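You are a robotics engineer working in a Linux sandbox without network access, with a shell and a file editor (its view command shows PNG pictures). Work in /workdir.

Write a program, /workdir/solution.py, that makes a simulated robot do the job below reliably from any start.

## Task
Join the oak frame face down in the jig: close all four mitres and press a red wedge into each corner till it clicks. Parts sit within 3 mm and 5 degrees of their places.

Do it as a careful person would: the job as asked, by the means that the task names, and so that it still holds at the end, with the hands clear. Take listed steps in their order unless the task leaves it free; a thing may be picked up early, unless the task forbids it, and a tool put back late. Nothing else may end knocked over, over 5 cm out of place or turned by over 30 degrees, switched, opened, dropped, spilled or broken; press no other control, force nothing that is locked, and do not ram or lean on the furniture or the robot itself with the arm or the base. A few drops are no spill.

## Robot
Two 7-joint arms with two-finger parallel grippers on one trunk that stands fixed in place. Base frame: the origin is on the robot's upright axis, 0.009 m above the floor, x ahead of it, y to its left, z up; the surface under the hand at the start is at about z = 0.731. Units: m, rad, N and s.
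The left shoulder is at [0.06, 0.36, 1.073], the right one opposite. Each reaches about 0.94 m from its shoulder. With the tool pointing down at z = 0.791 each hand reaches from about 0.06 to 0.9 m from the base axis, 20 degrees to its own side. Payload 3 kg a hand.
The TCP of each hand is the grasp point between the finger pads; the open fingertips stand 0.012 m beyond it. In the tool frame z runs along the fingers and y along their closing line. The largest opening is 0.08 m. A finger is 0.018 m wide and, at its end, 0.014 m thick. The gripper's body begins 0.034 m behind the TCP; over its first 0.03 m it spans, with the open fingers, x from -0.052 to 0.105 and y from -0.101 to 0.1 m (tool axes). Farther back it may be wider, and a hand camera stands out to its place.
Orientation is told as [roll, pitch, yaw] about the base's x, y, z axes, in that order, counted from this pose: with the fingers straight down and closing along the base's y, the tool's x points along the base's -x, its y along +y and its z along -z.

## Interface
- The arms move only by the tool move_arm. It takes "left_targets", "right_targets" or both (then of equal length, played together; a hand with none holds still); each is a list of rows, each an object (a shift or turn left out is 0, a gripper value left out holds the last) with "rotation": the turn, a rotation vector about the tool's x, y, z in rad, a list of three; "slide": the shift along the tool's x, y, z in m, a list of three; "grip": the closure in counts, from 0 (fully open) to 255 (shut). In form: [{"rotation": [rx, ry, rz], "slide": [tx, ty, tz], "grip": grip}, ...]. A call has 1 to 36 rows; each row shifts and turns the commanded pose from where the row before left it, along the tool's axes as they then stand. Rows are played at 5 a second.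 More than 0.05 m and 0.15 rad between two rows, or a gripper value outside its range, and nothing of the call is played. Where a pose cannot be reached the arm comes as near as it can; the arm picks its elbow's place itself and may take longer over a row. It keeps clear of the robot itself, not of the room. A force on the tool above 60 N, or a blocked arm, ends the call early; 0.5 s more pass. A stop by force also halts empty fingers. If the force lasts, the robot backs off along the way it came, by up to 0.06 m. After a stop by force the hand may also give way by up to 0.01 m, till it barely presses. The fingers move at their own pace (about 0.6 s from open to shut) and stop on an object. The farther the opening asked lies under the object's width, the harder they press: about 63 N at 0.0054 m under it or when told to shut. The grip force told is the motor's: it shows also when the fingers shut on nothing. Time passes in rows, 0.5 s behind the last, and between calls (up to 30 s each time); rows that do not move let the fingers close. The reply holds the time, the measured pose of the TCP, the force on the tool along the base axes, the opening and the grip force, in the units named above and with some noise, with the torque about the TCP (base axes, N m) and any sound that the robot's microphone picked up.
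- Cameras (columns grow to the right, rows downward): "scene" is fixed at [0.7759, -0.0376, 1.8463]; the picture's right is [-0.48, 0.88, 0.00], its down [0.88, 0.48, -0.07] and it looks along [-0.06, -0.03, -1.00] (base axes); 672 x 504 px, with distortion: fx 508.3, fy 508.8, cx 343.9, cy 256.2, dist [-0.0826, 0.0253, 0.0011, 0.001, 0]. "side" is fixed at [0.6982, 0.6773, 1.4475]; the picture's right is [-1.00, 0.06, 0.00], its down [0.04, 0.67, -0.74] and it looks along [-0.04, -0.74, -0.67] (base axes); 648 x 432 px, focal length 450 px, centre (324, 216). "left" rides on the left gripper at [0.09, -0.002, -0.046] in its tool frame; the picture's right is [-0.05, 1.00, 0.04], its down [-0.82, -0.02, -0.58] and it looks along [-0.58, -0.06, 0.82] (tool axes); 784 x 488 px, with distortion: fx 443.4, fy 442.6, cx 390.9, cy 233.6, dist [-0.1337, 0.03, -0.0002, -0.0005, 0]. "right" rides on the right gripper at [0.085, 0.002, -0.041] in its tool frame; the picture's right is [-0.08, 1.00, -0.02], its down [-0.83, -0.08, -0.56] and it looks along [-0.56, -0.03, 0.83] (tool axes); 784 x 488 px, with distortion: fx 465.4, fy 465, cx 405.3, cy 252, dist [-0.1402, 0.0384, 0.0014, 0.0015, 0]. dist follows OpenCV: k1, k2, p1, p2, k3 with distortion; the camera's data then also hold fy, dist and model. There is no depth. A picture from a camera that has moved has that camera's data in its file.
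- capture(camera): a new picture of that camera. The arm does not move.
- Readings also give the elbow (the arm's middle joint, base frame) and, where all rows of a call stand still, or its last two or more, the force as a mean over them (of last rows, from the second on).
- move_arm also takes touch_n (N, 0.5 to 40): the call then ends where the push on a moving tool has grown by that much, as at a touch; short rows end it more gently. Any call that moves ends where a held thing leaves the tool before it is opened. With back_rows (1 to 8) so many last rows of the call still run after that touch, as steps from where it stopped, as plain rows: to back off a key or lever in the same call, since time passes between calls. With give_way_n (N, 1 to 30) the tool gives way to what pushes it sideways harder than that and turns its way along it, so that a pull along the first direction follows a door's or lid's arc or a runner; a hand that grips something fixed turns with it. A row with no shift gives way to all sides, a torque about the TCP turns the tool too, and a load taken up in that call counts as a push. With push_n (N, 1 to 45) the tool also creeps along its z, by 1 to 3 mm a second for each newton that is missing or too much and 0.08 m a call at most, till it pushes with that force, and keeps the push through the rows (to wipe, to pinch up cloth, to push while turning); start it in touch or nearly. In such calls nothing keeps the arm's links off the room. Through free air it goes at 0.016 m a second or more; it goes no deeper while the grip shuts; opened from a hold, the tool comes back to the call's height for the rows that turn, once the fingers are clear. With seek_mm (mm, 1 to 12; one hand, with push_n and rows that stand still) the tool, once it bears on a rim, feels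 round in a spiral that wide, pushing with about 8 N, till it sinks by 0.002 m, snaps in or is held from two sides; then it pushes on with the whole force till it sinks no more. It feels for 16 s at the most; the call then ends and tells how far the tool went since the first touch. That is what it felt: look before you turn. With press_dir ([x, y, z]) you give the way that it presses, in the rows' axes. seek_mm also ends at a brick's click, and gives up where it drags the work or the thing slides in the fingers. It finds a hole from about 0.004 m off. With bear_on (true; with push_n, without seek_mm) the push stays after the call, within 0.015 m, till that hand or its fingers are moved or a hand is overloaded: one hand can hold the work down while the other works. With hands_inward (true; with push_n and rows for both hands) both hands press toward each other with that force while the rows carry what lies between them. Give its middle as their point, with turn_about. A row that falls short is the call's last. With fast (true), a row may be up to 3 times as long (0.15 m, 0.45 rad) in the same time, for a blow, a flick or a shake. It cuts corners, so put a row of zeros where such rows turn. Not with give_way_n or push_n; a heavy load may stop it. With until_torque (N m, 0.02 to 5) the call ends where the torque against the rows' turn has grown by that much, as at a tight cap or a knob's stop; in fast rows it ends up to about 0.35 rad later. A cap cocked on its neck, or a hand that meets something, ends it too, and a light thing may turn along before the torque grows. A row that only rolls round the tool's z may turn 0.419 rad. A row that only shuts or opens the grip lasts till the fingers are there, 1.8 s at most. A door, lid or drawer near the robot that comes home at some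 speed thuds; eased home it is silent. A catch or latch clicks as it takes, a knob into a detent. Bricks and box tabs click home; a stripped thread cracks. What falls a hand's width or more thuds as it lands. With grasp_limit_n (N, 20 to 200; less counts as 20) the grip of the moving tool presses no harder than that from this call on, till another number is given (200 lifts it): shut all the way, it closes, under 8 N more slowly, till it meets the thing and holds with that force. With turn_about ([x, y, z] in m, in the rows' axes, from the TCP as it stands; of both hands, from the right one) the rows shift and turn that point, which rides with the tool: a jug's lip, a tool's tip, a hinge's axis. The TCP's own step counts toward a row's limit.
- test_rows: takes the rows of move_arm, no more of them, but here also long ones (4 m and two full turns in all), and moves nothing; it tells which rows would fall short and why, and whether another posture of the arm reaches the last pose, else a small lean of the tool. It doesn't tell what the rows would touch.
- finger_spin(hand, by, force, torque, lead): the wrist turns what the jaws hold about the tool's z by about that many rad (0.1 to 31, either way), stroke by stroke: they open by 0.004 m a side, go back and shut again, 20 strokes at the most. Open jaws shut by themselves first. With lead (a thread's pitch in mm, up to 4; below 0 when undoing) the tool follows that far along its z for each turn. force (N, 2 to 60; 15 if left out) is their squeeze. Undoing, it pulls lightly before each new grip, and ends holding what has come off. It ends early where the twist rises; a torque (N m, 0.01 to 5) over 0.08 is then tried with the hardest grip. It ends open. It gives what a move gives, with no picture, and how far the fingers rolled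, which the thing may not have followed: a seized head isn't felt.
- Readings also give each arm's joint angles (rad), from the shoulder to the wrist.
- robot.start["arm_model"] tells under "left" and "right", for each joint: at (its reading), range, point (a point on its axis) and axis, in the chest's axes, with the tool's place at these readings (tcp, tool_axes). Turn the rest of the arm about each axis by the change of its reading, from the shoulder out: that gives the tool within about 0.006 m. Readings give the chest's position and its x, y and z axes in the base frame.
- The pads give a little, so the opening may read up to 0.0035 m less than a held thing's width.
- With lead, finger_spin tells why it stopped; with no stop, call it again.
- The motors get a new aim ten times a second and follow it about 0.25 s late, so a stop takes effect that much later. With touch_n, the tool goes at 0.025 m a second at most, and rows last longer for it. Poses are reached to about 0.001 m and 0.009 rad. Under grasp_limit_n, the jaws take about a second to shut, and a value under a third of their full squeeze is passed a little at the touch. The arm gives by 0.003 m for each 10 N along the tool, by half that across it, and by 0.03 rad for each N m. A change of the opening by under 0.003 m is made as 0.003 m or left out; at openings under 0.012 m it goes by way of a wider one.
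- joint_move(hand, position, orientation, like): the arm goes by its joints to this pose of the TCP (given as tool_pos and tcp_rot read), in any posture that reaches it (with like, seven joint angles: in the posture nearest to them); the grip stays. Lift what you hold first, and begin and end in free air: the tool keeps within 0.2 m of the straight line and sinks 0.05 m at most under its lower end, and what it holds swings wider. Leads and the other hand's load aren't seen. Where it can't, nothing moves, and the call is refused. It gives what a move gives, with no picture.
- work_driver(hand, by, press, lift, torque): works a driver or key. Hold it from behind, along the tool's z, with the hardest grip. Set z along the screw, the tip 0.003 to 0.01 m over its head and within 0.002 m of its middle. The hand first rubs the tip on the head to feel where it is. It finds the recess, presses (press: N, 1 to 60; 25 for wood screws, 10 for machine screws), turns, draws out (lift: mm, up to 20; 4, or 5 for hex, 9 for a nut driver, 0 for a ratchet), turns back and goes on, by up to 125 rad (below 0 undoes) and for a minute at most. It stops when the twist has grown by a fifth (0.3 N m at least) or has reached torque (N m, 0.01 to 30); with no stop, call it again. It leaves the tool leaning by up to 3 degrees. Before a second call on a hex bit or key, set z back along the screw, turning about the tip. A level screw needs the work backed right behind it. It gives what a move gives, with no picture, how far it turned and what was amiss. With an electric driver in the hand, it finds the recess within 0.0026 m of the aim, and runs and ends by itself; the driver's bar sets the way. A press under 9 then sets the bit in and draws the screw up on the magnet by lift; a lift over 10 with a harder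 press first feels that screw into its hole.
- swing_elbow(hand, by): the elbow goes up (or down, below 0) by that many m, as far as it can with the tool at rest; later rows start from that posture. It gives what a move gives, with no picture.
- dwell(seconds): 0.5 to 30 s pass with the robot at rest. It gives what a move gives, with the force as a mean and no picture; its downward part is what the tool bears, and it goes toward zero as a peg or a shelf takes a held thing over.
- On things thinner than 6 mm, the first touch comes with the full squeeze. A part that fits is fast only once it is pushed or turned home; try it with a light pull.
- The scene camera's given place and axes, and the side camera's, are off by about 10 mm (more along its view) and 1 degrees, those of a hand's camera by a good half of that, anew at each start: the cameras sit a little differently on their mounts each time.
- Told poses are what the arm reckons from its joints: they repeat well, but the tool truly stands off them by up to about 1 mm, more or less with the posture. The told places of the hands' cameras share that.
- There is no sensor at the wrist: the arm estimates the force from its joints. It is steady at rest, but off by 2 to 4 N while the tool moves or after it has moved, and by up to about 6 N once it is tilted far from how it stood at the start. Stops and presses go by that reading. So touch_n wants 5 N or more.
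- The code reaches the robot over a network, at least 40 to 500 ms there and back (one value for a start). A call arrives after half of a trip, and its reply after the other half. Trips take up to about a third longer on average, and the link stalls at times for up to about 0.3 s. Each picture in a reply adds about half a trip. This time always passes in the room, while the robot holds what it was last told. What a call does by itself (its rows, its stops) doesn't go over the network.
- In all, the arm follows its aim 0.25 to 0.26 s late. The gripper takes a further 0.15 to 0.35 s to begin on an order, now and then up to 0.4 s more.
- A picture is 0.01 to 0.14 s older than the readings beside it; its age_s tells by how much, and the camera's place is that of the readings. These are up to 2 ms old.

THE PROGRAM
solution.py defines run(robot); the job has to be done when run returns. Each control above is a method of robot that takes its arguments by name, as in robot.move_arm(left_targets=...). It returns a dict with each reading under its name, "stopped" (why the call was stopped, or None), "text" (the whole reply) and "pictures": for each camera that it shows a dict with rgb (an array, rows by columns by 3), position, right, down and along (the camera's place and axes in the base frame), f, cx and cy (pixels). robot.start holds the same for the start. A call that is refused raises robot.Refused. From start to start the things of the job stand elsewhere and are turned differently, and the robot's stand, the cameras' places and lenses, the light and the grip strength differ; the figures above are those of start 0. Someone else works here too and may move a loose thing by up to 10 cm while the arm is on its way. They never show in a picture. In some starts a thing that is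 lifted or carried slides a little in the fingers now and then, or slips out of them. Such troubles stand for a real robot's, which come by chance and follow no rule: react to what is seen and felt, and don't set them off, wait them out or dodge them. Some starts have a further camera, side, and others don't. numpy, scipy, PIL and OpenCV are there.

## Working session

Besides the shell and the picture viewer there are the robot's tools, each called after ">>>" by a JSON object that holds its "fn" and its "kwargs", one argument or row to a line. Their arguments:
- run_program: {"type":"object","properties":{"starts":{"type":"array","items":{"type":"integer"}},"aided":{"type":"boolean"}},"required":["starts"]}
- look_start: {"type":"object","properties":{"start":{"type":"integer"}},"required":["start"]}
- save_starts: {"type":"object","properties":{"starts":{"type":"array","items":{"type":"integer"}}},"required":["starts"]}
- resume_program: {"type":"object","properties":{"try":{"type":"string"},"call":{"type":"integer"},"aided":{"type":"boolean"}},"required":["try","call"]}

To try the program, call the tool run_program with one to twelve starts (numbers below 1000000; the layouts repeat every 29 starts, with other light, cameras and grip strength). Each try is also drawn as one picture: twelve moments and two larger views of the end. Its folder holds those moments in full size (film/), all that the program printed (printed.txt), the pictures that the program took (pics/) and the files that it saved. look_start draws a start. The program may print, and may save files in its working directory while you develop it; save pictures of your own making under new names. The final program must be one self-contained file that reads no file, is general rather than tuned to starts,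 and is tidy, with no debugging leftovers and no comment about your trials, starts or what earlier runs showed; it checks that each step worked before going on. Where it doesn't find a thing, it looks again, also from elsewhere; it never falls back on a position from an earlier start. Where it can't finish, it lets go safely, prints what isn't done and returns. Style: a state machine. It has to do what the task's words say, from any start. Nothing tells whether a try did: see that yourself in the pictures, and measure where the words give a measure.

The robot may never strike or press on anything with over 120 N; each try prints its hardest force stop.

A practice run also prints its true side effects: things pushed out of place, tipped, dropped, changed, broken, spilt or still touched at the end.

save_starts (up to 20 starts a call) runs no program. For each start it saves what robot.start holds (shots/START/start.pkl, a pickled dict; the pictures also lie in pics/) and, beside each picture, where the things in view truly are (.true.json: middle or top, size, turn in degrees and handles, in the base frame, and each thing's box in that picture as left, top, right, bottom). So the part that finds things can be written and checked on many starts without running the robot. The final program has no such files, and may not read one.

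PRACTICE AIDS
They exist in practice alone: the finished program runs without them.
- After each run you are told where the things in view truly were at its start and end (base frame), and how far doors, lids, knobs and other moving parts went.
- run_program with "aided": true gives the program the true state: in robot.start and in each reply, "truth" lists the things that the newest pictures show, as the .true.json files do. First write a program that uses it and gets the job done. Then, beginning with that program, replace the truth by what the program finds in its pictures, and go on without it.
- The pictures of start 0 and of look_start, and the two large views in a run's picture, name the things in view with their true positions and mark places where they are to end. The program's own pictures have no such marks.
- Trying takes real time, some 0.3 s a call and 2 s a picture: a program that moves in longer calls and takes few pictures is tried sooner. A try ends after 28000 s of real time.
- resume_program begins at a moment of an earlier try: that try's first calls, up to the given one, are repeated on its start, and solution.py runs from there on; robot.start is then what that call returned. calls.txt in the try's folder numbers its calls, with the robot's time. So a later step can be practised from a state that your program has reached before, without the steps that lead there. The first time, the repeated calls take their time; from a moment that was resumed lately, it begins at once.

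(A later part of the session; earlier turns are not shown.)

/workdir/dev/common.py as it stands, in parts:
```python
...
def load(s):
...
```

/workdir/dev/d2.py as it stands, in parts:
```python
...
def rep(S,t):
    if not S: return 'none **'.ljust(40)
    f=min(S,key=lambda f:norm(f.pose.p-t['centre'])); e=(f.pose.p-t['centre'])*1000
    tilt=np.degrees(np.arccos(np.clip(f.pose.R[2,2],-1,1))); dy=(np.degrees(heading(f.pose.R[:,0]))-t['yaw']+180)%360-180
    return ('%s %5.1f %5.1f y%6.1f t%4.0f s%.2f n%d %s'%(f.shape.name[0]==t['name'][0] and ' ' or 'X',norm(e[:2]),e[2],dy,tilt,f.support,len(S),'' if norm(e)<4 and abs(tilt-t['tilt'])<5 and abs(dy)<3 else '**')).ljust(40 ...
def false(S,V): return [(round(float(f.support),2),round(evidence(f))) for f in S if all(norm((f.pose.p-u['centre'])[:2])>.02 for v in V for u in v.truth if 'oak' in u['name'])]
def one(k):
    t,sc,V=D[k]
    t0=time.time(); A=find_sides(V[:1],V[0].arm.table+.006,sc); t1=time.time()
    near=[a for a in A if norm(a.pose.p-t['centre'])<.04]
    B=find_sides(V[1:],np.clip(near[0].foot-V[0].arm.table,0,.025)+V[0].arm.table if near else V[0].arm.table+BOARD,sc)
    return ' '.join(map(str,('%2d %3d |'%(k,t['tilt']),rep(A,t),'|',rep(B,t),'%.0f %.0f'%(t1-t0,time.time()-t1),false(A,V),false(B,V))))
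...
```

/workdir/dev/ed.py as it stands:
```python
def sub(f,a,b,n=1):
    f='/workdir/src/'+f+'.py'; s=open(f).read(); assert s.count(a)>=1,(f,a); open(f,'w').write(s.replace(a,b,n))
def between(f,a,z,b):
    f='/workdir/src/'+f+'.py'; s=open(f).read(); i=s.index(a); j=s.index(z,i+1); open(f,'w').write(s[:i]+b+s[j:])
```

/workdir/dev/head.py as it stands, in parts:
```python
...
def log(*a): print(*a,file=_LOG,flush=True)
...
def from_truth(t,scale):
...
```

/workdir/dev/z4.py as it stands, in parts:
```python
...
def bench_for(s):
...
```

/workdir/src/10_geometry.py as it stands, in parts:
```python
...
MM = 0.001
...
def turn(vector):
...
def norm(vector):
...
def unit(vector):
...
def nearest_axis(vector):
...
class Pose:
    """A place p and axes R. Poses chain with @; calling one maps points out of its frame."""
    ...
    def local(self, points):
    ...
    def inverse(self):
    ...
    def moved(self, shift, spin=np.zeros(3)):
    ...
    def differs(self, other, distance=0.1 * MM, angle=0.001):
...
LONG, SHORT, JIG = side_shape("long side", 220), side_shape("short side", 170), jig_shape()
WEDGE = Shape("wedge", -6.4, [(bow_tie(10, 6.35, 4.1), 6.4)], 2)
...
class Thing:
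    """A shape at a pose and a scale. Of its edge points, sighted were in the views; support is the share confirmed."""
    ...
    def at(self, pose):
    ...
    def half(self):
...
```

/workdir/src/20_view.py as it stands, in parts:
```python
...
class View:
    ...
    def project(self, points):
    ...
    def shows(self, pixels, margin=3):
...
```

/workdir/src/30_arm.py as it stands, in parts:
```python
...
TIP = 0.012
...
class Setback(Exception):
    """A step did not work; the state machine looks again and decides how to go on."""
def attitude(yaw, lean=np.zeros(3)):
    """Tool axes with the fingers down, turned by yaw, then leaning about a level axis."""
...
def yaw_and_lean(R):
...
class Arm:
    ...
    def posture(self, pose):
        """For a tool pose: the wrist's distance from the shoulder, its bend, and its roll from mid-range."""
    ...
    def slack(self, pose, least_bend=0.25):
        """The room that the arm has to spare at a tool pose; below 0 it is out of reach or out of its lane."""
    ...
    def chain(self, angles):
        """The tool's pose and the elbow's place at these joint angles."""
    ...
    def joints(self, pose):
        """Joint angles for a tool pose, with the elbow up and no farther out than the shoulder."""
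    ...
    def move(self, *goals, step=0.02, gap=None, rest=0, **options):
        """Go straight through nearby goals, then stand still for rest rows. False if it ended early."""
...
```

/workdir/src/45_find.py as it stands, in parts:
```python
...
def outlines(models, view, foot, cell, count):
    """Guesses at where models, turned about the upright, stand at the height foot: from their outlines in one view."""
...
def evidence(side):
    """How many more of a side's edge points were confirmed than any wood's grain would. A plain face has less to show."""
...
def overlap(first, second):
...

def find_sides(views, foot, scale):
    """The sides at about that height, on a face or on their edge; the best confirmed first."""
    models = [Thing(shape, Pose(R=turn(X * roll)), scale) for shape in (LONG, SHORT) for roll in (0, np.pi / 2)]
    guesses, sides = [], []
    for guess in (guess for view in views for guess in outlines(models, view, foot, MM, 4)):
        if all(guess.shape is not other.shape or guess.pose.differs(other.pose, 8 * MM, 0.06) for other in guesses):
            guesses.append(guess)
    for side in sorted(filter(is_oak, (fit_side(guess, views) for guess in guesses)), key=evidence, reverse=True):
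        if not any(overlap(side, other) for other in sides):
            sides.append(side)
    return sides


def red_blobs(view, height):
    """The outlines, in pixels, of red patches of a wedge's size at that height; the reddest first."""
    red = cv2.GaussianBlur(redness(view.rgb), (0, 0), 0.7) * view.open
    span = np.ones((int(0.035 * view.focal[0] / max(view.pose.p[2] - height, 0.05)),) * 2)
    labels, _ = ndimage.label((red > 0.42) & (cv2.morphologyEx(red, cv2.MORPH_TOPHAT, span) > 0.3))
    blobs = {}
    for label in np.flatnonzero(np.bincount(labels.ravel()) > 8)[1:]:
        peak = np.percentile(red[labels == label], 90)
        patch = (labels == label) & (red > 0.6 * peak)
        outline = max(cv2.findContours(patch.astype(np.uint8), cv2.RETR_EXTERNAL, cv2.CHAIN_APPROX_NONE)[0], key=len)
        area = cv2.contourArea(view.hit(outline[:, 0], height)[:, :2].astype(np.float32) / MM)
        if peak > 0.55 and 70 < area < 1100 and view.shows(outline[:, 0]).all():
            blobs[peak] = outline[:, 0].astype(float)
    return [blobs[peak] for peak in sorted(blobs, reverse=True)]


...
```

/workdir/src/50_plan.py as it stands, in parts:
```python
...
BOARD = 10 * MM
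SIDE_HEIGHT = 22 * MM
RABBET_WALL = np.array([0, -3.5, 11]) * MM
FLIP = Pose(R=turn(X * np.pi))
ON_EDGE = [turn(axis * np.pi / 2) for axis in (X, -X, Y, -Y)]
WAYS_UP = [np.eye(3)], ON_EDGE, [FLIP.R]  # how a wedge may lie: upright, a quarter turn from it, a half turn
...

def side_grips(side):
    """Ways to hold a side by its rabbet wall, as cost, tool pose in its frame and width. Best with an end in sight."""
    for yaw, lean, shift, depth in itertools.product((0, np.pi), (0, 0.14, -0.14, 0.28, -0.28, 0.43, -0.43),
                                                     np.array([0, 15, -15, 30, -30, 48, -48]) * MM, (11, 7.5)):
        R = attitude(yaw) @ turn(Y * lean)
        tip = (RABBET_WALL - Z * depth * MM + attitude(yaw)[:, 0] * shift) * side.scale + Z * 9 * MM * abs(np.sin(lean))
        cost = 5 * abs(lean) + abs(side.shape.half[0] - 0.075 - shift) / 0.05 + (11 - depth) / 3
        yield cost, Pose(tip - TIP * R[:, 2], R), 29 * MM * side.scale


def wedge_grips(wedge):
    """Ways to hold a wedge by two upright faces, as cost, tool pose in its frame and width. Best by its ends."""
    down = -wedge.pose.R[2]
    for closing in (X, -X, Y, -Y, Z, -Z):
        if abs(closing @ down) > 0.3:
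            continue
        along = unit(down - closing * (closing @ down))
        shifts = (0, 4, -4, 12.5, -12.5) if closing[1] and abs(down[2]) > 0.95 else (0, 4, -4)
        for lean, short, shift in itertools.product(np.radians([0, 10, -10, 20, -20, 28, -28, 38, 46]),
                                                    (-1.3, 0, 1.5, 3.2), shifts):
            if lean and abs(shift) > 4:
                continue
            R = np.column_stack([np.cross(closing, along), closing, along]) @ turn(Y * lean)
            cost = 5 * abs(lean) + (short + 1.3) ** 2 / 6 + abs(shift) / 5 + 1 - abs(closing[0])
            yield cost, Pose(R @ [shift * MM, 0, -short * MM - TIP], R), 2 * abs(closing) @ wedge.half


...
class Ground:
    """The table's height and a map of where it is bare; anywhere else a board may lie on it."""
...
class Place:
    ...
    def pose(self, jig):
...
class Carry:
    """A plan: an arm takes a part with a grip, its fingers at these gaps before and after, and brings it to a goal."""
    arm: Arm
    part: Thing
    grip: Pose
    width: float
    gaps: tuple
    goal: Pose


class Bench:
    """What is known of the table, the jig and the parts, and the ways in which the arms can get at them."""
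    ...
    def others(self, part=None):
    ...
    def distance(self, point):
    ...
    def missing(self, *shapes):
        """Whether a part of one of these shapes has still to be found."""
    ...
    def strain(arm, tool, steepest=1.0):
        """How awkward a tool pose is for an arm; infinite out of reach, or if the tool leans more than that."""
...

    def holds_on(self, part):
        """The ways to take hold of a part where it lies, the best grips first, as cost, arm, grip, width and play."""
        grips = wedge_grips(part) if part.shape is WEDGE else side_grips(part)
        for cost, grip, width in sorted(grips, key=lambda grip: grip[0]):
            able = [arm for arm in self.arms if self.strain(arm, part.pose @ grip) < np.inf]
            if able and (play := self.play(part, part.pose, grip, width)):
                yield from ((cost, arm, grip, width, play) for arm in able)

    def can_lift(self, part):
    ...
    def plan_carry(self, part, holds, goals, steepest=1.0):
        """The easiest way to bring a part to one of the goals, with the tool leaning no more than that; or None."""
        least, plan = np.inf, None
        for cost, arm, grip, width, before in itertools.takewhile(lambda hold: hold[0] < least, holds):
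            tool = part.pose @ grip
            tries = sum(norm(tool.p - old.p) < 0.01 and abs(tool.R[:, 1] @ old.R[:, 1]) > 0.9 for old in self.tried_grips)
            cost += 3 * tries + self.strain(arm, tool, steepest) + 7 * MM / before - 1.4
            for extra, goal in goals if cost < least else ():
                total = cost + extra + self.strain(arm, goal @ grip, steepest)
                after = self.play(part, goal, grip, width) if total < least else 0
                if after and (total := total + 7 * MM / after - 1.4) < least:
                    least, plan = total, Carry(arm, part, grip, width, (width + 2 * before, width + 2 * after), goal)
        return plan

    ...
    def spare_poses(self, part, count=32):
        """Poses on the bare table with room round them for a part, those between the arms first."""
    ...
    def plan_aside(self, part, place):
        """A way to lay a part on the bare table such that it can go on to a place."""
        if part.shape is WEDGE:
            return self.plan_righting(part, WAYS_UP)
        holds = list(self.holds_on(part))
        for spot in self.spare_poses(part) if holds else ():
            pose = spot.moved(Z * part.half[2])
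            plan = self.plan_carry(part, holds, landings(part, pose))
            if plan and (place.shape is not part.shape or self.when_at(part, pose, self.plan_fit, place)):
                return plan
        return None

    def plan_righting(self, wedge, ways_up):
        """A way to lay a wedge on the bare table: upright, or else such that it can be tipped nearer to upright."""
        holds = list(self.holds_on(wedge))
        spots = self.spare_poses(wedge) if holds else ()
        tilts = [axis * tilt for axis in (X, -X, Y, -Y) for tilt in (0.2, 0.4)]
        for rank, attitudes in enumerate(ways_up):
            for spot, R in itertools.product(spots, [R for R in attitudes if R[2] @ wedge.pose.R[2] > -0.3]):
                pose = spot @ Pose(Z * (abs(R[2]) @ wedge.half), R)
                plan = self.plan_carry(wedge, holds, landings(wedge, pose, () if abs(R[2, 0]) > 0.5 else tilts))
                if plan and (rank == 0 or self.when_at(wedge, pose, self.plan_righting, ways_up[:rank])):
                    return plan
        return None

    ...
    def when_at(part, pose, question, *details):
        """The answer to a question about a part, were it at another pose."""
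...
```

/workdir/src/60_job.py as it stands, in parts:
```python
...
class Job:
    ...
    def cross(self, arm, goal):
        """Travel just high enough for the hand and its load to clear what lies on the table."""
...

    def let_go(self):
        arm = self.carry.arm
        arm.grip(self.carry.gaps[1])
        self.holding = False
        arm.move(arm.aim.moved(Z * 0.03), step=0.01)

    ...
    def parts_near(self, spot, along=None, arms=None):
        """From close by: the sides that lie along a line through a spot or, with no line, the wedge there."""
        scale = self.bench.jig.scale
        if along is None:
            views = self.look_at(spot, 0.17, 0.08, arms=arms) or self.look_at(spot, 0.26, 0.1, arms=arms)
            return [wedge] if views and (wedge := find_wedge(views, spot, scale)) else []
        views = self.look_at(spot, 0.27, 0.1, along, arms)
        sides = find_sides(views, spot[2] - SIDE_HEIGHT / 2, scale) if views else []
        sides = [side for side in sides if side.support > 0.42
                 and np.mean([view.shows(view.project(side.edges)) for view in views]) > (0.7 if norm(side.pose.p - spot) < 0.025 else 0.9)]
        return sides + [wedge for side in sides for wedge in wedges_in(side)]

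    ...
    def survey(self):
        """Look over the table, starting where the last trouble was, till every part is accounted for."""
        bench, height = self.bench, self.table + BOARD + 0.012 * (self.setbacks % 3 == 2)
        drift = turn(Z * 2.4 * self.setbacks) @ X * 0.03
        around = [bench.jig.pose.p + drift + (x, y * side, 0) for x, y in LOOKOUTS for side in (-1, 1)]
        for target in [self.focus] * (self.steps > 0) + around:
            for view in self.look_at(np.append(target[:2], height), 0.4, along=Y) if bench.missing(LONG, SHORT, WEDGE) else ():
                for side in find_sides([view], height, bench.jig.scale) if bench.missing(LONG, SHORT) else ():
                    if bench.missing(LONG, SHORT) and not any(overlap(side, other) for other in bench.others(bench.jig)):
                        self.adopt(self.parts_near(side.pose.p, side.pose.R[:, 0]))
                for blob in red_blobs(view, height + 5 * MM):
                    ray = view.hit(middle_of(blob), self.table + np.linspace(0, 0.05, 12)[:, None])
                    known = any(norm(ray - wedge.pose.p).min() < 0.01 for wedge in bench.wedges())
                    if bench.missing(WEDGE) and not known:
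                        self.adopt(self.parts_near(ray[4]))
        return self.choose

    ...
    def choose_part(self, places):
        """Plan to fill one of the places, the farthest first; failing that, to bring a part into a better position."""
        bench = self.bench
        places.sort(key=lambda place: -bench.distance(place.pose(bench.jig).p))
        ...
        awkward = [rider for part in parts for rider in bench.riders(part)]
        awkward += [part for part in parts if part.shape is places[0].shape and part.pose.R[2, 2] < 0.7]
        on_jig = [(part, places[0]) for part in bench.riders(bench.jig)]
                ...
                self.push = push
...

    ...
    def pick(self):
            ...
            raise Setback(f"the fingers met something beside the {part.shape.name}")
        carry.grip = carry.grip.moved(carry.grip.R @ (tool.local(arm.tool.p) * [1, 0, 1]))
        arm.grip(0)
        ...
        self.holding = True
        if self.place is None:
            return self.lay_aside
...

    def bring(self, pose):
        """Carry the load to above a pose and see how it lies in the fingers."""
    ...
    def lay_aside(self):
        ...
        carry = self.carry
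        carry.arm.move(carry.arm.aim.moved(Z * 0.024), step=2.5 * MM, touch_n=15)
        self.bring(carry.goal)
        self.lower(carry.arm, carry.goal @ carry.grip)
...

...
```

View /workdir/view/p.png

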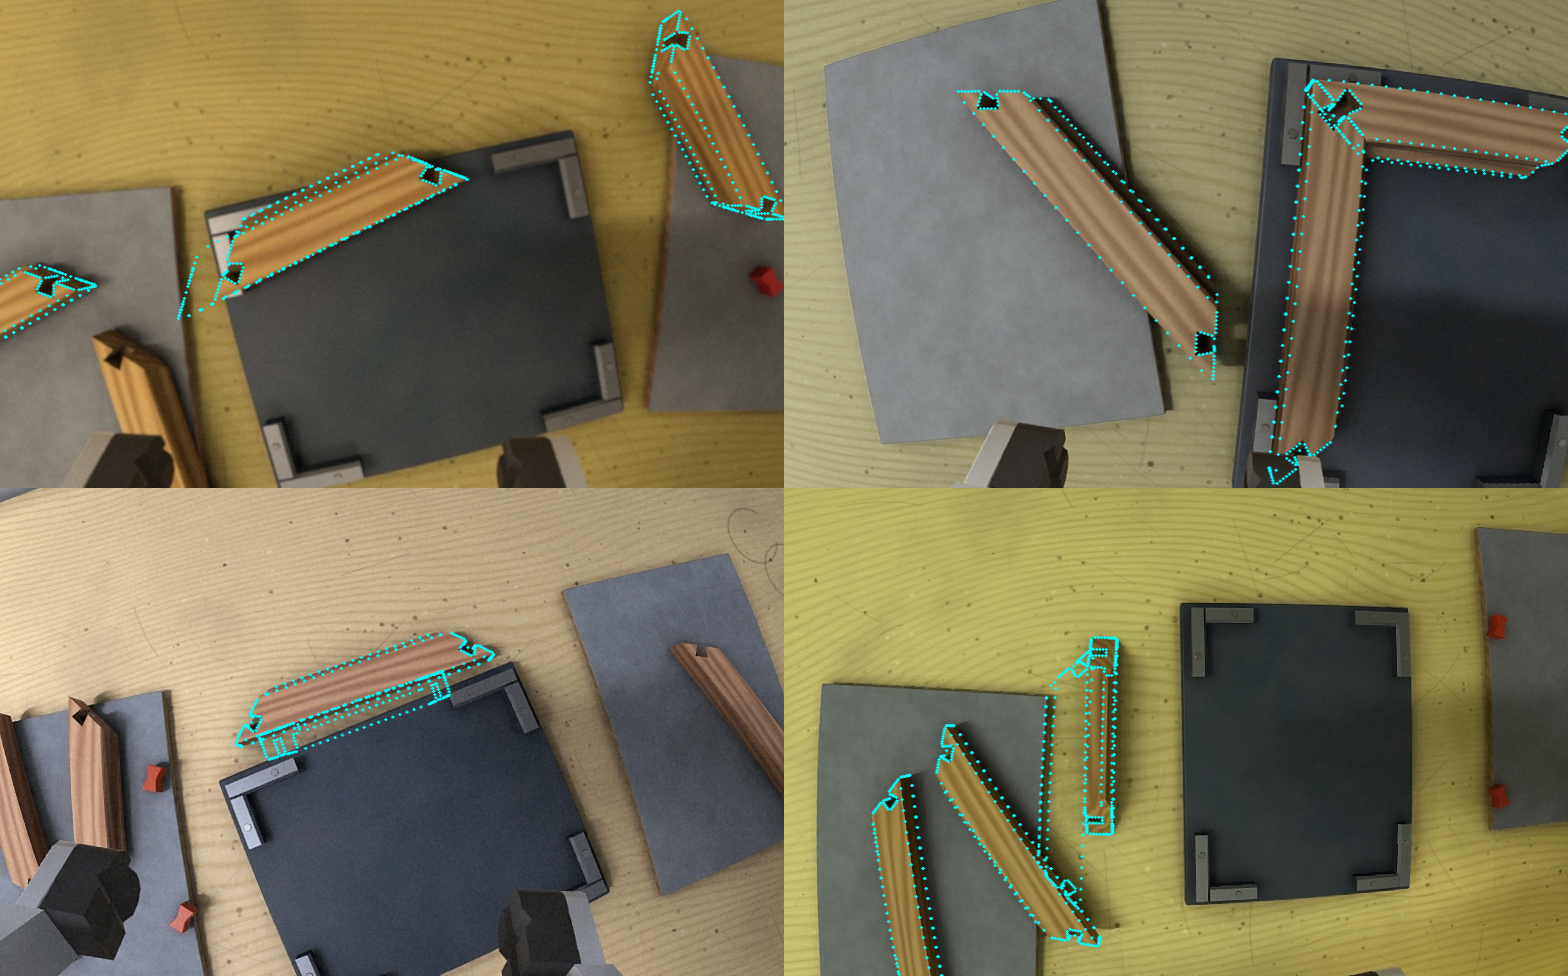

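```bash
cd /workdir/dev && python - <<'E'
from ed import *
between('45_find','def find_sides(','def red_blobs','''def find_sides(views, table, lift, scale):
    """The sides that lie about so far above the table, on a face or on their edge; the best confirmed first."""
    models = [Thing(shape, Pose(R=turn(X * roll)), scale) for shape in (LONG, SHORT) for roll in (0, np.pi / 2)]
    guesses, sides = [], []
    for guess in (guess for view in views for guess in outlines(models, view, table + lift, MM, 4)):
        if all(guess.shape is not other.shape or guess.pose.differs(other.pose, 8 * MM, 0.06) for other in guesses):
            guesses.append(guess)
    for side in sorted(filter(is_oak, (fit_side(guess, views) for guess in guesses)), key=evidence, reverse=True):
        if side.foot > table - 8 * MM and not any(overlap(side, other) for other in sides):
            sides.append(side)
    return sides


''')
s=open('d2.py').read().replace('table+.006,sc); t1','table,.006,sc); t1')
i=s.index('    B=find_sides'); j=s.index('\n',i)
s=s[:i]+'    B=find_sides(V[1:],V[0].arm.table,np.clip(near[0].pose.p[2]-.014-V[0].arm.table,0,.025) if near else .006,sc)'+s[j:]
s=s.replace("s%.2f n%d %s'","s%.2f e%3d %s'").replace('f.support,len(S),','f.support,evidence(f),').replace("for f in S if all(norm","for f in S if np.mean([v.shows(v.project(f.edges)) for v in f.views])>.8 and all(norm")
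open('d2.py','w').write(s)
E
export OMP_NUM_THREADS=1 OPENBLAS_NUM_THREADS=1; nohup python d2.py normal > d2_normal.txt 2>&1 &
cat x_head.py x2.py x3.py z4.py | cut -c1-220
```

```text
np.set_printoptions(suppress=True,linewidth=220,precision=1)
def log(*a): pass
def bare(robot,name):
    a=Arm.__new__(Arm); a.robot,a.name,a.reply=robot,name,robot.start; a.side=1 if name=='left' else -1
    a.shoulder=np.array([.06,.36*a.side,1.073]); a.aim=a.tool; a.clicks=0; return a
def run(robot):
    a=bare(robot,'right'); top=0.7815
    W=[((.5945,-.0015),43,(.17,.17)),((.5875,-.2015),43,(.17,-.17)),((.7355,-.2075),43,(0.17,0.17)),((.7420,-.0068),43,(0.,0.17))]
    for (x,y),yaw,(ly,lx) in W:
        R=attitude(np.radians(yaw))@turn(-Y*ly+X*lx)
        c=box((-9*MM,9*MM),(-14*MM,14*MM),[TIP])@R.T; low=c[c[:,2]<c[:,2].min()+1e-4].mean(0)
        pose=Pose(np.array([x,y,top])-low,R)
        a.move(a.aim.moved(Z*.02),pose.moved(Z*.04),pose.moved(Z*.006),rest=2); zero=a.reading('mean force')
        a.move(pose.moved(-Z*MM),step=MM,rest=2)
        print('wedge',x,y,yaw,ly,lx,zero)
        for f in (12,20,26,30,34,38,42,46,50,53,56,56):
            k=a.clicks; ok=a.move(a.aim.moved((a.reading('mean force')-zero-Z*f)*np.array([.35,.35,.5])*MM),step=MM,rest=2)
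            print(f,(a.aim.p-pose.p)*1000,(a.tool.p-pose.p)*1000,a.reading('mean force'),a.reading('ft_torque')*100,a.clicks-k)
            if a.clicks>k or not ok: break
        a.move(pose,pose.moved(Z*.02),step=.005)
class Job(Job):
    count=0
    def choose(self):
        b=self.bench; rng=self.rng=getattr(self,'rng',None) or np.random.default_rng(int(abs(b.jig.pose.p[1])*1e5))
        if self.count>=4 or self.setbacks>3: return self.leave
        for part in [p for p in b.loose if p.shape is not WEDGE]:
            holds=list(itertools.islice(b.holds_on(part),40))
            for _ in range(20):
                seat=b.seats[self.count]; roll=rng.choice([0,0,0,.5,-.5,.95,-.95])
                pose=seat.pose(b.jig)@Pose([rng.uniform(-.04,.04),rng.uniform(-.055,-.01),.05],turn(Z*(rng.normal()*.25+np.pi*rng.integers(2)))@turn(X*roll))
                c=b.plan_carry(part,holds,[(0,pose.moved(Z*.06*abs(roll)))]) if abs(roll)<.1 else next((Carry(a,part,g,w,(w+2*p,)*2,pose) for _,a,g,w,p in holds if a.slack(pose@g)>.01),None)
                if c: self.carry,self.place=c,None; log('roll',roll); return self.pick
        return self.leave
    def survey(self): return super().survey() if not self.count and not self.setbacks else self.choose
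    def lay_aside(self):
        c=self.carry; arm=c.arm; self.count+=1
        self.go(arm,c.goal@c.grip); v=turn(Z*self.rng.uniform(0,7))@X*.03
        a=arm.aim; arm.move(a.moved(-v)); arm.move(a.moved(v),gap=OPEN,step=.031); self.holding=False
        arm.move(arm.aim.moved(Z*.03))
        i=len(SPY.pics); self.look_at(np.append(c.goal.p[:2],self.table+.01),.4,along=Y)
        old=getattr(self,'old',[]); name='long oak' if c.part.shape is LONG else 'short oak'
        T=[t for t in SPY.truth if name in t['name'] and all(norm(np.array(t['centre'])-o)>.01 for o in old)]
        t=min(T,key=lambda t:norm(np.array(t['centre'])-c.goal.p)); self.old=old+[t['centre']]
        self.look_at(np.array(t['centre']),.27,.1,turn(Z*np.radians(t['yaw']))[:,0])
        log('DROP',i,len(SPY.pics),t); print(t['tilt'],end=' ')
        return self.choose
from data import *
import sys
def bench_for(s):
    F=Fake(load(s)); arms=[Arm(F,'left'),Arm(F,'right')]; T=truth(s)
    names={}
    for cam in ('left','right','side'):
        try: T+=[t for t in truth(s,cam) if all(t['centre']!=u['centre'] for u in T)]
        except FileNotFoundError: pass
    j=[t for t in T if 'jig' in t['name']][0]; sc=j['size'][0]/.26; jig=from_truth(j,sc)
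    g=Ground(jig.foot); g.votes[:]=1
    for t in T:
        if 'board' in t['name']:
            q=Pose(t['centre'],turn(Z*np.radians(t['yaw']))).local(g.points); g.votes[(abs(q[...,:2])<np.array(t['size'][:2])/2).all(-1)]=-1
    b=Bench(arms,g); b.move_jig(jig)
    b.loose=[from_truth(t,sc) for t in T if 'oak' in t['name'] or 'wedge' in t['name']]
    return b
if __name__=='__main__':
    b=bench_for(0); far=max(b.loose,key=lambda p:p.pose.p[0]); b.loose=[p for p in b.loose if p.shape is not LONG]
    t=time.time(); print(desc(far),b.can_lift(far)); r=b.plan_shove(far); print(time.time()-t); print(r and (r[0].name,r[1].p,r[2].p,np.degrees(yaw_and_lean(r[1].R)[1]),r[0].slack(r[1])))
    for s in (3,6,12,13,8,28):
        b=bench_for(s); b.loose=[]
        for seat in b.seats: seat.part=Thing(seat.shape,seat.pose(b.jig),b.jig.scale); seat.home=True
        for seat in b.seats:
            t=time.time(); c=b.plan_aside(seat.part,seat); out=[s,seat.middle[:2],c and (c.arm.name,c.goal.p[:2])]
            if c:
                side=seat.part.at(c.goal); b.loose=[side]; lib.is_red=lambda *a:True
                for w in wedges_in(side):
                    w=w.at(w.pose@FLIP); b.loose=[side,w]; out.append(len(b.riders(side)))
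                    for k in range(4):
                        d=b.plan_aside(w,b.pockets[0]); out.append(d and round(d.goal.R[2,2],1))
                        if not d or d.goal.R[2,2]>.7: break
                        R=d.goal.R; k=abs(R[2]).argmax(); u=R[:,k]*np.sign(R[2,k]); w.pose=Pose([*d.goal.p[:2],b.ground.height+.0064],turn(unit(np.cross(u,Z))*np.arccos(min(1,u[2])))@R)
                b.loose=[]
            print(*out,'%.1fs'%(time.time()-t))
```

```bash
cd /workdir/dev && python - <<'E'
from ed import *
sub('50_plan','SIDE_HEIGHT = 22 * MM\n','')
sub('50_plan','FLIP = Pose(','''# For each quarter turn of a side: the point between the top edges of the faces to be gripped, and their distance.
CRESTS = [(RABBET_WALL, 29 * MM), (-14 * MM * Y, 22 * MM), (-7 * MM * Z, 36 * MM), (7 * MM * Y, 22 * MM)]
FLIP = Pose(''')
between('50_plan','def side_grips(','def wedge_grips','''def side_grips(side):
    """Ways to hold a side from above, as cost, tool pose in its frame and width. Best with an end in sight.
    A side that leans far may be taken askew; the jaws then pull it straight."""
    roll = np.arctan2(-side.pose.R[2, 1], side.pose.R[2, 2])
    quarters = round(roll / (np.pi / 2))
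    (crest, width), excess = CRESTS[quarters], roll - quarters * np.pi / 2
    for askew, yaw, lean, shift, depth in itertools.product(
            (0, 0.25 * np.sign(excess)) if abs(excess) > 0.27 else (0,), (0, np.pi),
            (0, 0.14, -0.14, 0.28, -0.28, 0.43, -0.43), np.array([0, 15, -15, 30, -30, 48, -48]) * MM, (11, 7.5)):
        R = attitude(yaw) @ turn(Y * lean)
        tip = (attitude(yaw)[:, 0] * shift - Z * depth * MM) * side.scale + Z * 9 * MM * abs(np.sin(lean))
        cost = 12 * abs(askew) + 5 * abs(lean) + abs(side.shape.half[0] - 0.075 - shift) / 0.05 + (11 - depth) / 3
        stance = Pose(crest * side.scale, turn(X * (roll - excess + askew)))
        yield cost, stance @ Pose(tip - TIP * R[:, 2], R), width * side.scale


def can_share(first, second):
    """Whether two grips can hold a side at once: back to back, and farther apart unless the hands face each other."""
    tips, palms = ((first(Z * z) - second(Z * z))[0] * np.sign(first.R[0, 0]) for z in (TIP, -0.05))
    facing = first.R[:, 2] @ second.R[:, 2] < -0.6
    return first.R[0, 0] * second.R[0, 0] < 0 and tips > 0.05 and palms > (0.04 if facing else 0.11)


''')
sub('50_plan','''and brings it to a goal."""
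    arm: Arm''','''and brings it to a goal.
    A goal in the air comes with the other arm's onward plan."""
    arm: Arm''')
sub('50_plan','''    goal: Pose

''','''    goal: Pose
    onward: "Carry" = None

''')
between('50_plan','    def holds_on(','            able =','''    def retries(self, tool):
        """How often a grip like this has been tried before."""
        return sum(norm(tool.p - old.p) < 0.01 and abs(tool.R[:, 1] @ old.R[:, 1]) > 0.9 for old in self.tried_grips)

    def holds_on(self, part):
        """The ways to take hold of a part where it lies, the best grips first, as cost, arm, grip, width and play."""
        grips = wedge_grips(part) if part.shape is WEDGE else side_grips(part)
        for cost, grip, width in sorted(grips, key=lambda grip: grip[0]):
''')
sub('50_plan','''            tries = sum(norm(tool.p - old.p) < 0.01 and abs(tool.R[:, 1] @ old.R[:, 1]) > 0.9 for old in self.tried_grips)
            cost += 3 * tries +''','''            cost += 3 * self.retries(tool) +''')
sub('50_plan','''            return self.plan_righting(part, WAYS_UP)
''','''            return self.plan_righting(part, WAYS_UP)
        if part.pose.R[2, 2] < abs(part.pose.R[2, 1]):
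            return self.plan_turning(part)
''')
sub('50_plan','    def plan_righting(','''    def plan_turning(self, side):
        """A way to turn a side face down: one hand holds it out, the other takes it over and lays it aside."""
        goals = [(0.02 * rank, spot.moved(Z * side.half[2])) for rank, spot in enumerate(self.spare_poses(side))]
        seconds = sorted(side_grips(side.at(Pose())), key=lambda grip: grip[0])
        holds = sorted(self.holds_on(side), key=lambda hold: (self.retries(side.pose @ hold[2]), hold[0] + 7 * MM / hold[4]))
        for (_, giver, grip, width, play), (_, second, second_width) in itertools.product(holds, seconds):
            taker = next(arm for arm in self.arms if arm is not giver)
            if can_share(grip, second) and (meeting := self.meeting_pose((giver, grip), (taker, second))):
                if onward := self.plan_carry(side, [(0, taker, second, second_width, 5 * MM)], goals):
                    return Carry(giver, side, grip, width, (width + 2 * play, width + 0.02), meeting, onward)
        return None

    def meeting_pose(self, *holds):
        """A pose between the arms at which they can hold a part together with these grips; or None."""
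        middle = [max(0.5, self.jig.pose.p[0] - 0.16), 0, self.ground.height + 0.17]
        across = unit(sum(-arm.side * grip.R[:, 2] for arm, grip in holds))
        along = unit(X - across * across[0])
        for spin in np.radians([0, 180, 30, -30, 150, -150, 60, -60, 120, -120]):
            pose = Pose(middle, turn(Y * spin) @ [along, across, np.cross(along, across)])
            if all(self.strain(arm, pose @ grip, steepest=1.9) < 0.1 for arm, grip in holds):
                return pose
        return None

    def plan_righting(''')
# job
between('60_job','        sides = find_sides(views, spot[2]','        return sides + [wedge','''        sides = find_sides(views, self.table, np.clip(spot[2] - 0.014 - self.table, 0, 0.025), scale)
        sides = [side for side in sides if evidence(side) > 35
                 and np.mean([view.shows(view.project(side.edges)) for view in views]) > (0.7 if norm(side.pose.p - spot) < 0.025 else 0.9)]
''')
sub('60_job','find_sides([view], height, bench.jig.scale)','find_sides([view], self.table, height - self.table, bench.jig.scale)')
sub('60_job','self.table + BOARD + 0.012 * (self.setbacks % 3 == 2)','self.table + 7 * MM + 0.012 * (self.searches == 2)')
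sub('60_job','red_blobs(view, height + 5 * MM)','red_blobs(view, height + 8 * MM)')
sub('60_job','''                    if bench.missing(LONG, SHORT) and not any(overlap(side, other) for other in bench.others(bench.jig)):
''','''                    known = any(overlap(side, other) for other in bench.others(bench.jig))
                    if bench.missing(LONG, SHORT) and not known and evidence(side) > (10 if self.searches else 30):
''')
sub('60_job','part.pose.R[2, 2] < 0.7]','part.pose.R[2, 2] < (0.7 if part.shape is WEDGE else 0.965)]')
between('60_job','''        carry.grip = carry.grip.moved(carry.grip.R @''','''        if self.place is None:''','''        self.take_hold(carry, tool)
        if carry.onward:
            return self.hand_over
''')
sub('60_job','    def let_go(self):','''    def take_hold(self, carry, tool):
        """Shut the fingers on a part, for which they were to be at a tool pose."""
        arm, closing = carry.arm, carry.grip.R[:, 1]
        carry.grip = carry.grip.moved(carry.grip.R @ (tool.local(arm.tool.p) * (X + Z)), np.cross(closing, nearest_axis(closing)))
        arm.grip(0)
        if not -4.5 * MM < arm.gap - carry.width < 1.5 * MM:
            arm.grip(max(carry.gaps[0], arm.gap + 5 * MM))
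            arm.move(arm.aim @ Pose(-Z * 0.03), step=0.01)
            raise Setback(f"the fingers missed the {carry.part.shape.name}")
        self.carry, self.holding = carry, True

    def let_go(self):''')
sub('60_job','    def lay_aside(self):','''    def hand_over(self):
        """Pass a side that lay on its edge or face up to the other hand, which takes it by its back."""
        carry, onward = self.carry, self.carry.onward
        giver, taker = carry.arm, onward.arm
        self.ease_out()
        self.bring(carry.goal)
        tool = giver.tool @ carry.grip.inverse() @ onward.grip
        near = tool @ Pose(-Z * 0.03)
        self.cross(taker, near.moved(Y * taker.side * 0.16))
        if not taker.move(near, gap=onward.gaps[0], rest=2) or giver.gap < carry.width - 5 * MM:
            raise Setback("the hands could not meet")
        taker.move(tool, step=2.5 * MM, touch_n=8)
        log("   met", tool.local(taker.tool.p) * 1000)  # DEV
        onward.part = onward.part.at(onward.goal)
        self.take_hold(onward, tool)
        giver.grip(carry.gaps[1])
        clear = giver.aim @ Pose(-Z * 0.04)
        giver.move(clear, clear.moved(Y * giver.side * 0.16))
        return self.lay_aside

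    def lay_aside(self):''')
sub('60_job','''        carry.arm.move(carry.arm.aim.moved(Z * 0.024), step=2.5 * MM, touch_n=15)
''','''        self.ease_out()
''')
sub('60_job','    def let_go(self):','''    def ease_out(self):
        arm = self.carry.arm
        arm.move(arm.aim.moved(Z * 0.024), step=2.5 * MM, touch_n=15)

    def let_go(self):''')
E
cat > z8.py <<'E'
from z4 import *
D=pickle.load(open('drops.pkl','rb')); T=pickle.load(open('drops_true.pkl','rb'))
for k,(d,(p,R)) in enumerate(zip(D,T)):
    if d['t']['tilt']<9: continue
    tr={(u['name'],tuple(u['centre'])):u for q in d['pics'] for u in q['truth']}.values(); sc=d['sc']
    b=bench_for(0); J=[u for u in tr if 'jig' in u['name']]
    if not J: J=[dict(name='jig',centre=[.571,-.202,.744],yaw=13)]
    b.jig=from_truth(J[0],sc); g=b.ground=Ground(b.jig.foot); g.votes[:]=1
    for t in tr:
        if 'board' in t['name']:
            q=Pose(t['centre'],turn(Z*np.radians(t['yaw']))).local(g.points); g.votes[(abs(q[...,:2])<np.array(t['size'][:2])/2).all(-1)]=-1
    side=Thing(LONG if 'long' in d['t']['name'] else SHORT,Pose(p,R),sc)
    b.loose=[side]+[from_truth(u,sc) for u in tr if ('oak' in u['name'] or 'wedge' in u['name']) and norm(u['centre']-p)>.01]
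    t0=time.time(); c=b.plan_aside(side,[s for s in b.seats if s.shape is side.shape][0]); print(k,d['t']['tilt'],'%.1fs'%(time.time()-t0),end=' ')
    if not c: print(None,b.can_lift(side)); continue
    print(c.arm.name,c.grip.p*1000,np.degrees(yaw_and_lean((side.pose@c.grip).R)[1]).round(),round((c.gaps[0]-c.width)*500,1),end=' ')
    if c.onward:
        o=c.onward; print('->',o.grip.p*1000,c.goal.R[:,0],o.goal.p[:2])
        for a,g in((c.arm,c.grip),(o.arm,o.grip)):
            t=c.goal.moved(Z*.045)@g; q=a.joints(t); print('    ',a.name,t.R[:,2],q,a.chain(q)[0].differs(t,.001,.01),a.chain(q)[1])
    else: print()
E
export OMP_NUM_THREADS=1 OPENBLAS_NUM_THREADS=1; python z8.py | sed -E 's/ +/ /g'
```

```text
3 90 1.2s None True
6 90 0.7s None True
7 9 0.1s right [-49.77 -3.63 12. ] [ 1. 9. -0.] 5.0 
11 11 0.2s right [15.47 -3.61 12. ] [ 8. -6. 0.] 5.0 
12 27 0.4s right [ 0. -3.61 12. ] [ 5. 25. -0.] 3.2 
13 28 0.4s None True
17 170 2.8s None True
19 90 1.5s None True
20 92 0.7s None True
21 180 1.7s None True
22 11 0.1s right [-14.47 -3.38 12. ] [ 5. 10. -0.] 5.0 
23 180 1.8s None True
24 180 1.0s None True
25 16 0.2s right [30.78 -3.59 12. ] [-9. 12. 0.] 5.0 
27 178 0.4s None True
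29 90 0.6s None True
30 180 0.1s None False
```

```bash
cd /workdir/dev && python - <<'E'
s=open('z8.py').read()
s=s.replace("if not c: print(None,b.can_lift(side)); continue","""if not c:
        H=list(b.holds_on(side)); S=list(side_grips(side.at(Pose()))); P=[(h,s) for h in H for s in S if can_share(h[2],s[1])]
        print(None,len(H),len(P),len(b.spare_poses(side)),b.jig.pose.p,p)
        if P:
            h,s2=P[0]; holds=((h[1],h[2]),([a for a in b.arms if a is not h[1]][0],s2[1]))
            across=unit(sum(-arm.side*grip.R[:,2] for arm,grip in holds)); along=unit(X-across*across[0])
            for spin in (0,90,180,270):
                pose=Pose([.55,0,.91],turn(Y*np.radians(spin))@[along,across,np.cross(along,across)]); print('  ',spin,[np.r_[a.posture(pose@g),a.slack(pose@g)] for a,g in holds])
        continue""")
open('z8.py','w').write(s)
E
export OMP_NUM_THREADS=1 OPENBLAS_NUM_THREADS=1; python z8.py | sed -E 's/ +/ /g; s/array//g' | grep -A4 -E '^(3|13|21|30) '
```

```text
3 90 1.2s None 274 112 32 [ 0.61 -0.04 0.76] [0.64 0.12 0.77]
 0 [([ 0.44, 0.48, -0.1 , 0.06]), ([ 0.52, 0.61, 2.69, -0.03])]
 90 [([0.61, 0.6 , 1.16, 0.09]), ([0.64, 0.65, 1.6 , 0.08])]
 180 [([0.52, 0.67, 2.51, 0.01]), ([0.45, 0.56, 0.39, 0.08])]
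 270 [([ 0.41, 0.5 , -2.53, 0. ]), ([ 0.38, -0.04, -1.04, -0.07])]
--
13 28 0.4s None 230 146 32 [ 0.67 -0.07 0.76] [0.62 0.07 0.77]
 0 [([ 0.37, 0.63, -2.28, 0.07]), ([0.36, 0.62, 2.29, 0.06])]
 90 [([0.48, 0.59, 0.42, 0.09]), ([ 0.48, 0.62, -0.41, 0.09])]
 180 [([ 0.73, 0.49, -0.01, -0.02]), ([ 0.74, 0.49, 0.01, -0.03])]
 270 [([ 0.61, 0.26, -1.41, 0. ]), ([0.61, 0.27, 1.42, 0. ])]
--
21 180 1.7s None 184 1944 32 [ 0.71 -0.12 0.76] [0.76 0.06 0.75]
 0 [([ 0.44, 0.53, -0.55, 0.07]), ([ 0.49, 0.59, -2.69, -0.04])]
 90 [([0.45, 0.54, 1.06, 0.07]), ([0.46, 0.57, 2.16, 0.08])]
 180 [([ 0.47, 0.56, 2.64, -0.02]), ([0.41, 0.5 , 0.6 , 0.06])]
 270 [([ 0.46, 0.55, -2.11, 0.08]), ([ 0.44, 0.53, -1.11, 0.07])]
--
30 180 0.1s None 0 0 32 [ 0.57 -0.2 0.74] [ 0.67 -0.33 0.74]
```

```bash
cd /workdir/dev && python - <<'E'
from ed import *
sub('50_plan','''self.plan_carry(side, [(0, taker, second, second_width, 5 * MM)], goals):''','''self.when_at(side, meeting, self.plan_carry, [(0, taker, second, second_width, 5 * MM)], goals, 2):''')
sub('50_plan','''np.radians([0, 180, 30, -30, 150, -150, 60, -60, 120, -120]):
            pose = Pose(middle''','''np.radians([0, 180, 30, -30, 150, -150, 60, -60, 120, -120, 90, -90]):
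            pose = Pose(middle''')
sub('50_plan','all(self.strain(arm, pose @ grip, steepest=1.9) < 0.1 for','all(arm.slack(pose @ grip) > 0.04 for')
E
export OMP_NUM_THREADS=1 OPENBLAS_NUM_THREADS=1; python z8.py | sed -E 's/ +/ /g; s/array//g'; python pics.py 020_start306 59 60 -s 0.7
```

```text
3 90 0.3s left [-45.03 8.25 0. ] [-1. -0. 0.] 5.0 -> [50.04 -3.28 14.66] [ 0.83 -0.29 -0.48] [0.49 0.12]
 left [-0.53 -0.71 -0.47] [-0.04 0.27 0.45 2.13 0.97 1.3 -0.19] False [0.22 0.33 1.36]
 right [-0.53 0.71 -0.47] [ 0.32 0.49 -0. 1.86 1.01 1.43 -2.95] False [ 0.27 -0.29 1.31]
6 90 0.4s right [-50.04 10.91 0. ] [25. 1. -0.] 5.0 -> [45.03 -3.28 12. ] [-0.83 0.29 0.48] [0.49 0.12]
 right [-0.53 0.71 -0.47] [ 0.33 0.5 0. 1.85 1.01 1.43 -2.95] False [ 0.27 -0.29 1.31]
 left [-0.53 -0.71 -0.47] [-0.04 0.27 0.44 2.13 0.96 1.31 -0.2 ] False [0.22 0.33 1.36]
7 9 0.2s right [-49.77 -3.63 12. ] [ 1. 9. -0.] 5.0 
11 11 0.2s right [15.47 -3.61 12. ] [ 8. -6. 0.] 5.0 
12 27 0.4s right [ 0. -3.61 12. ] [ 5. 25. -0.] 3.2 
13 28 0.4s None 230 146 32 [ 0.67 -0.07 0.76] [0.62 0.07 0.77]
 0 [([ 0.37, 0.63, -2.28, 0.07]), ([0.36, 0.62, 2.29, 0.06])]
 90 [([0.48, 0.59, 0.42, 0.09]), ([ 0.48, 0.62, -0.41, 0.09])]
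 180 [([ 0.73, 0.49, -0.01, -0.02]), ([ 0.74, 0.49, 0.01, -0.03])]
 270 [([ 0.61, 0.26, -1.41, 0. ]), ([0.61, 0.27, 1.42, 0. ])]
17 170 0.2s left [-15.37 -0. -7.9 ] [-8. 5. 0.] 5.0 -> [49.2 -3.59 12. ] [0.87 0. 0.5 ] [ 0.45 -0.03]
 left [-0. -1. 0.] [-0.04 0.38 0.4 2.36 1.83 1.31 -1.72] False [0.25 0.34 1.34]
 right [-0. 1. 0.] [ 0.31 0.38 -0. 2.22 1.84 1.41 1.57] False [ 0.24 -0.3 1.34]
19 90 0.3s left [-45.14 8.24 0. ] [-1. 0. 0.] 5.0 -> [50.15 -3.29 14.66] [ 0.83 -0.29 -0.48] [ 0.5 -0.06]
 left [-0.53 -0.71 -0.47] [-0.04 0.33 0.45 2.07 0.94 1.3 -0.19] False [0.23 0.33 1.35]
 right [-0.53 0.71 -0.47] [ 0.31 0.55 -0. 1.79 1. 1.45 -2.95] False [ 0.28 -0.29 1.3 ]
20 92 0.8s None 166 70 32 [ 0.68 -0.18 0.75] [ 0.73 -0.34 0.77]
 0 [([0.53, 0.45, 0.6 , 0.05]), ([0.6 , 0.56, 2.37, 0.05])]
 90 [([ 0.38, 0.93, -1.04, 0.08]), ([ 0.4 , 0.94, -2.56, -0. ])]
 180 [([ 0.45, 0.09, -2.98, -0.11]), ([ 0.37, -0.06, -0.8 , -0.08])]
 270 [([0.6 , 0.77, 1.62, 0.11]), ([0.59, 0.74, 1.17, 0.12])]
21 180 0.3s left [-14.47 -0. -8.14] [ 2. -1. 0.] 5.0 -> [46.3 -3.38 12. ] [0.87 0. 0.5 ] [0.5 0. ]
 left [-0. -1. 0.] [-0.04 0.45 0.38 2.21 1.77 1.29 -1.64] False [0.27 0.34 1.32]
 right [-0. 1. 0.] [0.28 0.46 0. 2.06 1.8 1.41 1.64] False [ 0.27 -0.3 1.32]
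22 11 0.2s right [-14.47 -3.38 12. ] [ 5. 10. -0.] 5.0 
23 180 0.2s right [-28.94 0. -8.14] [-0. -0. 0.] 5.0 -> [28.94 -3.38 12. ] [0.87 0. 0.5 ] [0.5 0. ]
 right [-0. 1. 0.] [ 0.33 0.42 0. 2.25 1.86 1.42 -1.64] False [ 0.25 -0.29 1.33]
 left [-0. -1. 0.] [-0.04 0.46 0.36 2.12 1.73 1.29 1.59] False [0.27 0.34 1.32]
24 180 0.1s right [30.78 0. -7.9 ] [ 1. 1. -0.] 5.0 -> [-30.78 -3.59 12. ] [0.87 0. 0.5 ] [ 0.45 -0.06]
 right [-0. 1. 0.] [ 0.33 0.38 -0. 2.26 1.86 1.42 1.53] False [ 0.24 -0.3 1.34]
 left [-0. -1. 0.] [-0.04 0.38 0.4 2.4 1.83 1.32 -1.77] False [0.25 0.34 1.34]
25 16 0.2s right [30.78 -3.59 12. ] [-9. 12. 0.] 5.0 
27 178 0.2s right [ 15.39 0. -11.49] [ 2. 2. -0.] 5.0 -> [-49.24 -3.59 12. ] [0.87 0. 0.5 ] [ 0.45 -0.06]
 right [-0. 1. 0.] [ 0.33 0.37 -0. 2.3 1.87 1.42 1.5 ] False [ 0.24 -0.3 1.34]
 left [-0. -1. 0.] [-0.04 0.39 0.41 2.44 1.85 1.32 -1.81] False [0.25 0.34 1.34]
29 90 0.2s left [-51.43 7.71 0. ] [ 1. -0. 0.] 5.0 -> [53.1 -3.75 13.14] [ 0.5 -0.1 -0.86] [0.48 0. ]
 left [-0.64 -0.71 -0.29] [-0.04 0.44 0.43 1.97 0.97 1.5 0.32] False [0.26 0.33 1.33]
 right [-0.64 0.71 -0.29] [ 0.31 0.69 0. 1.73 1.06 1.62 -2.81] False [ 0.31 -0.28 1.27]
30 180 0.2s None 0 0 32 [ 0.57 -0.2 0.74] [ 0.67 -0.33 0.74]
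207
```

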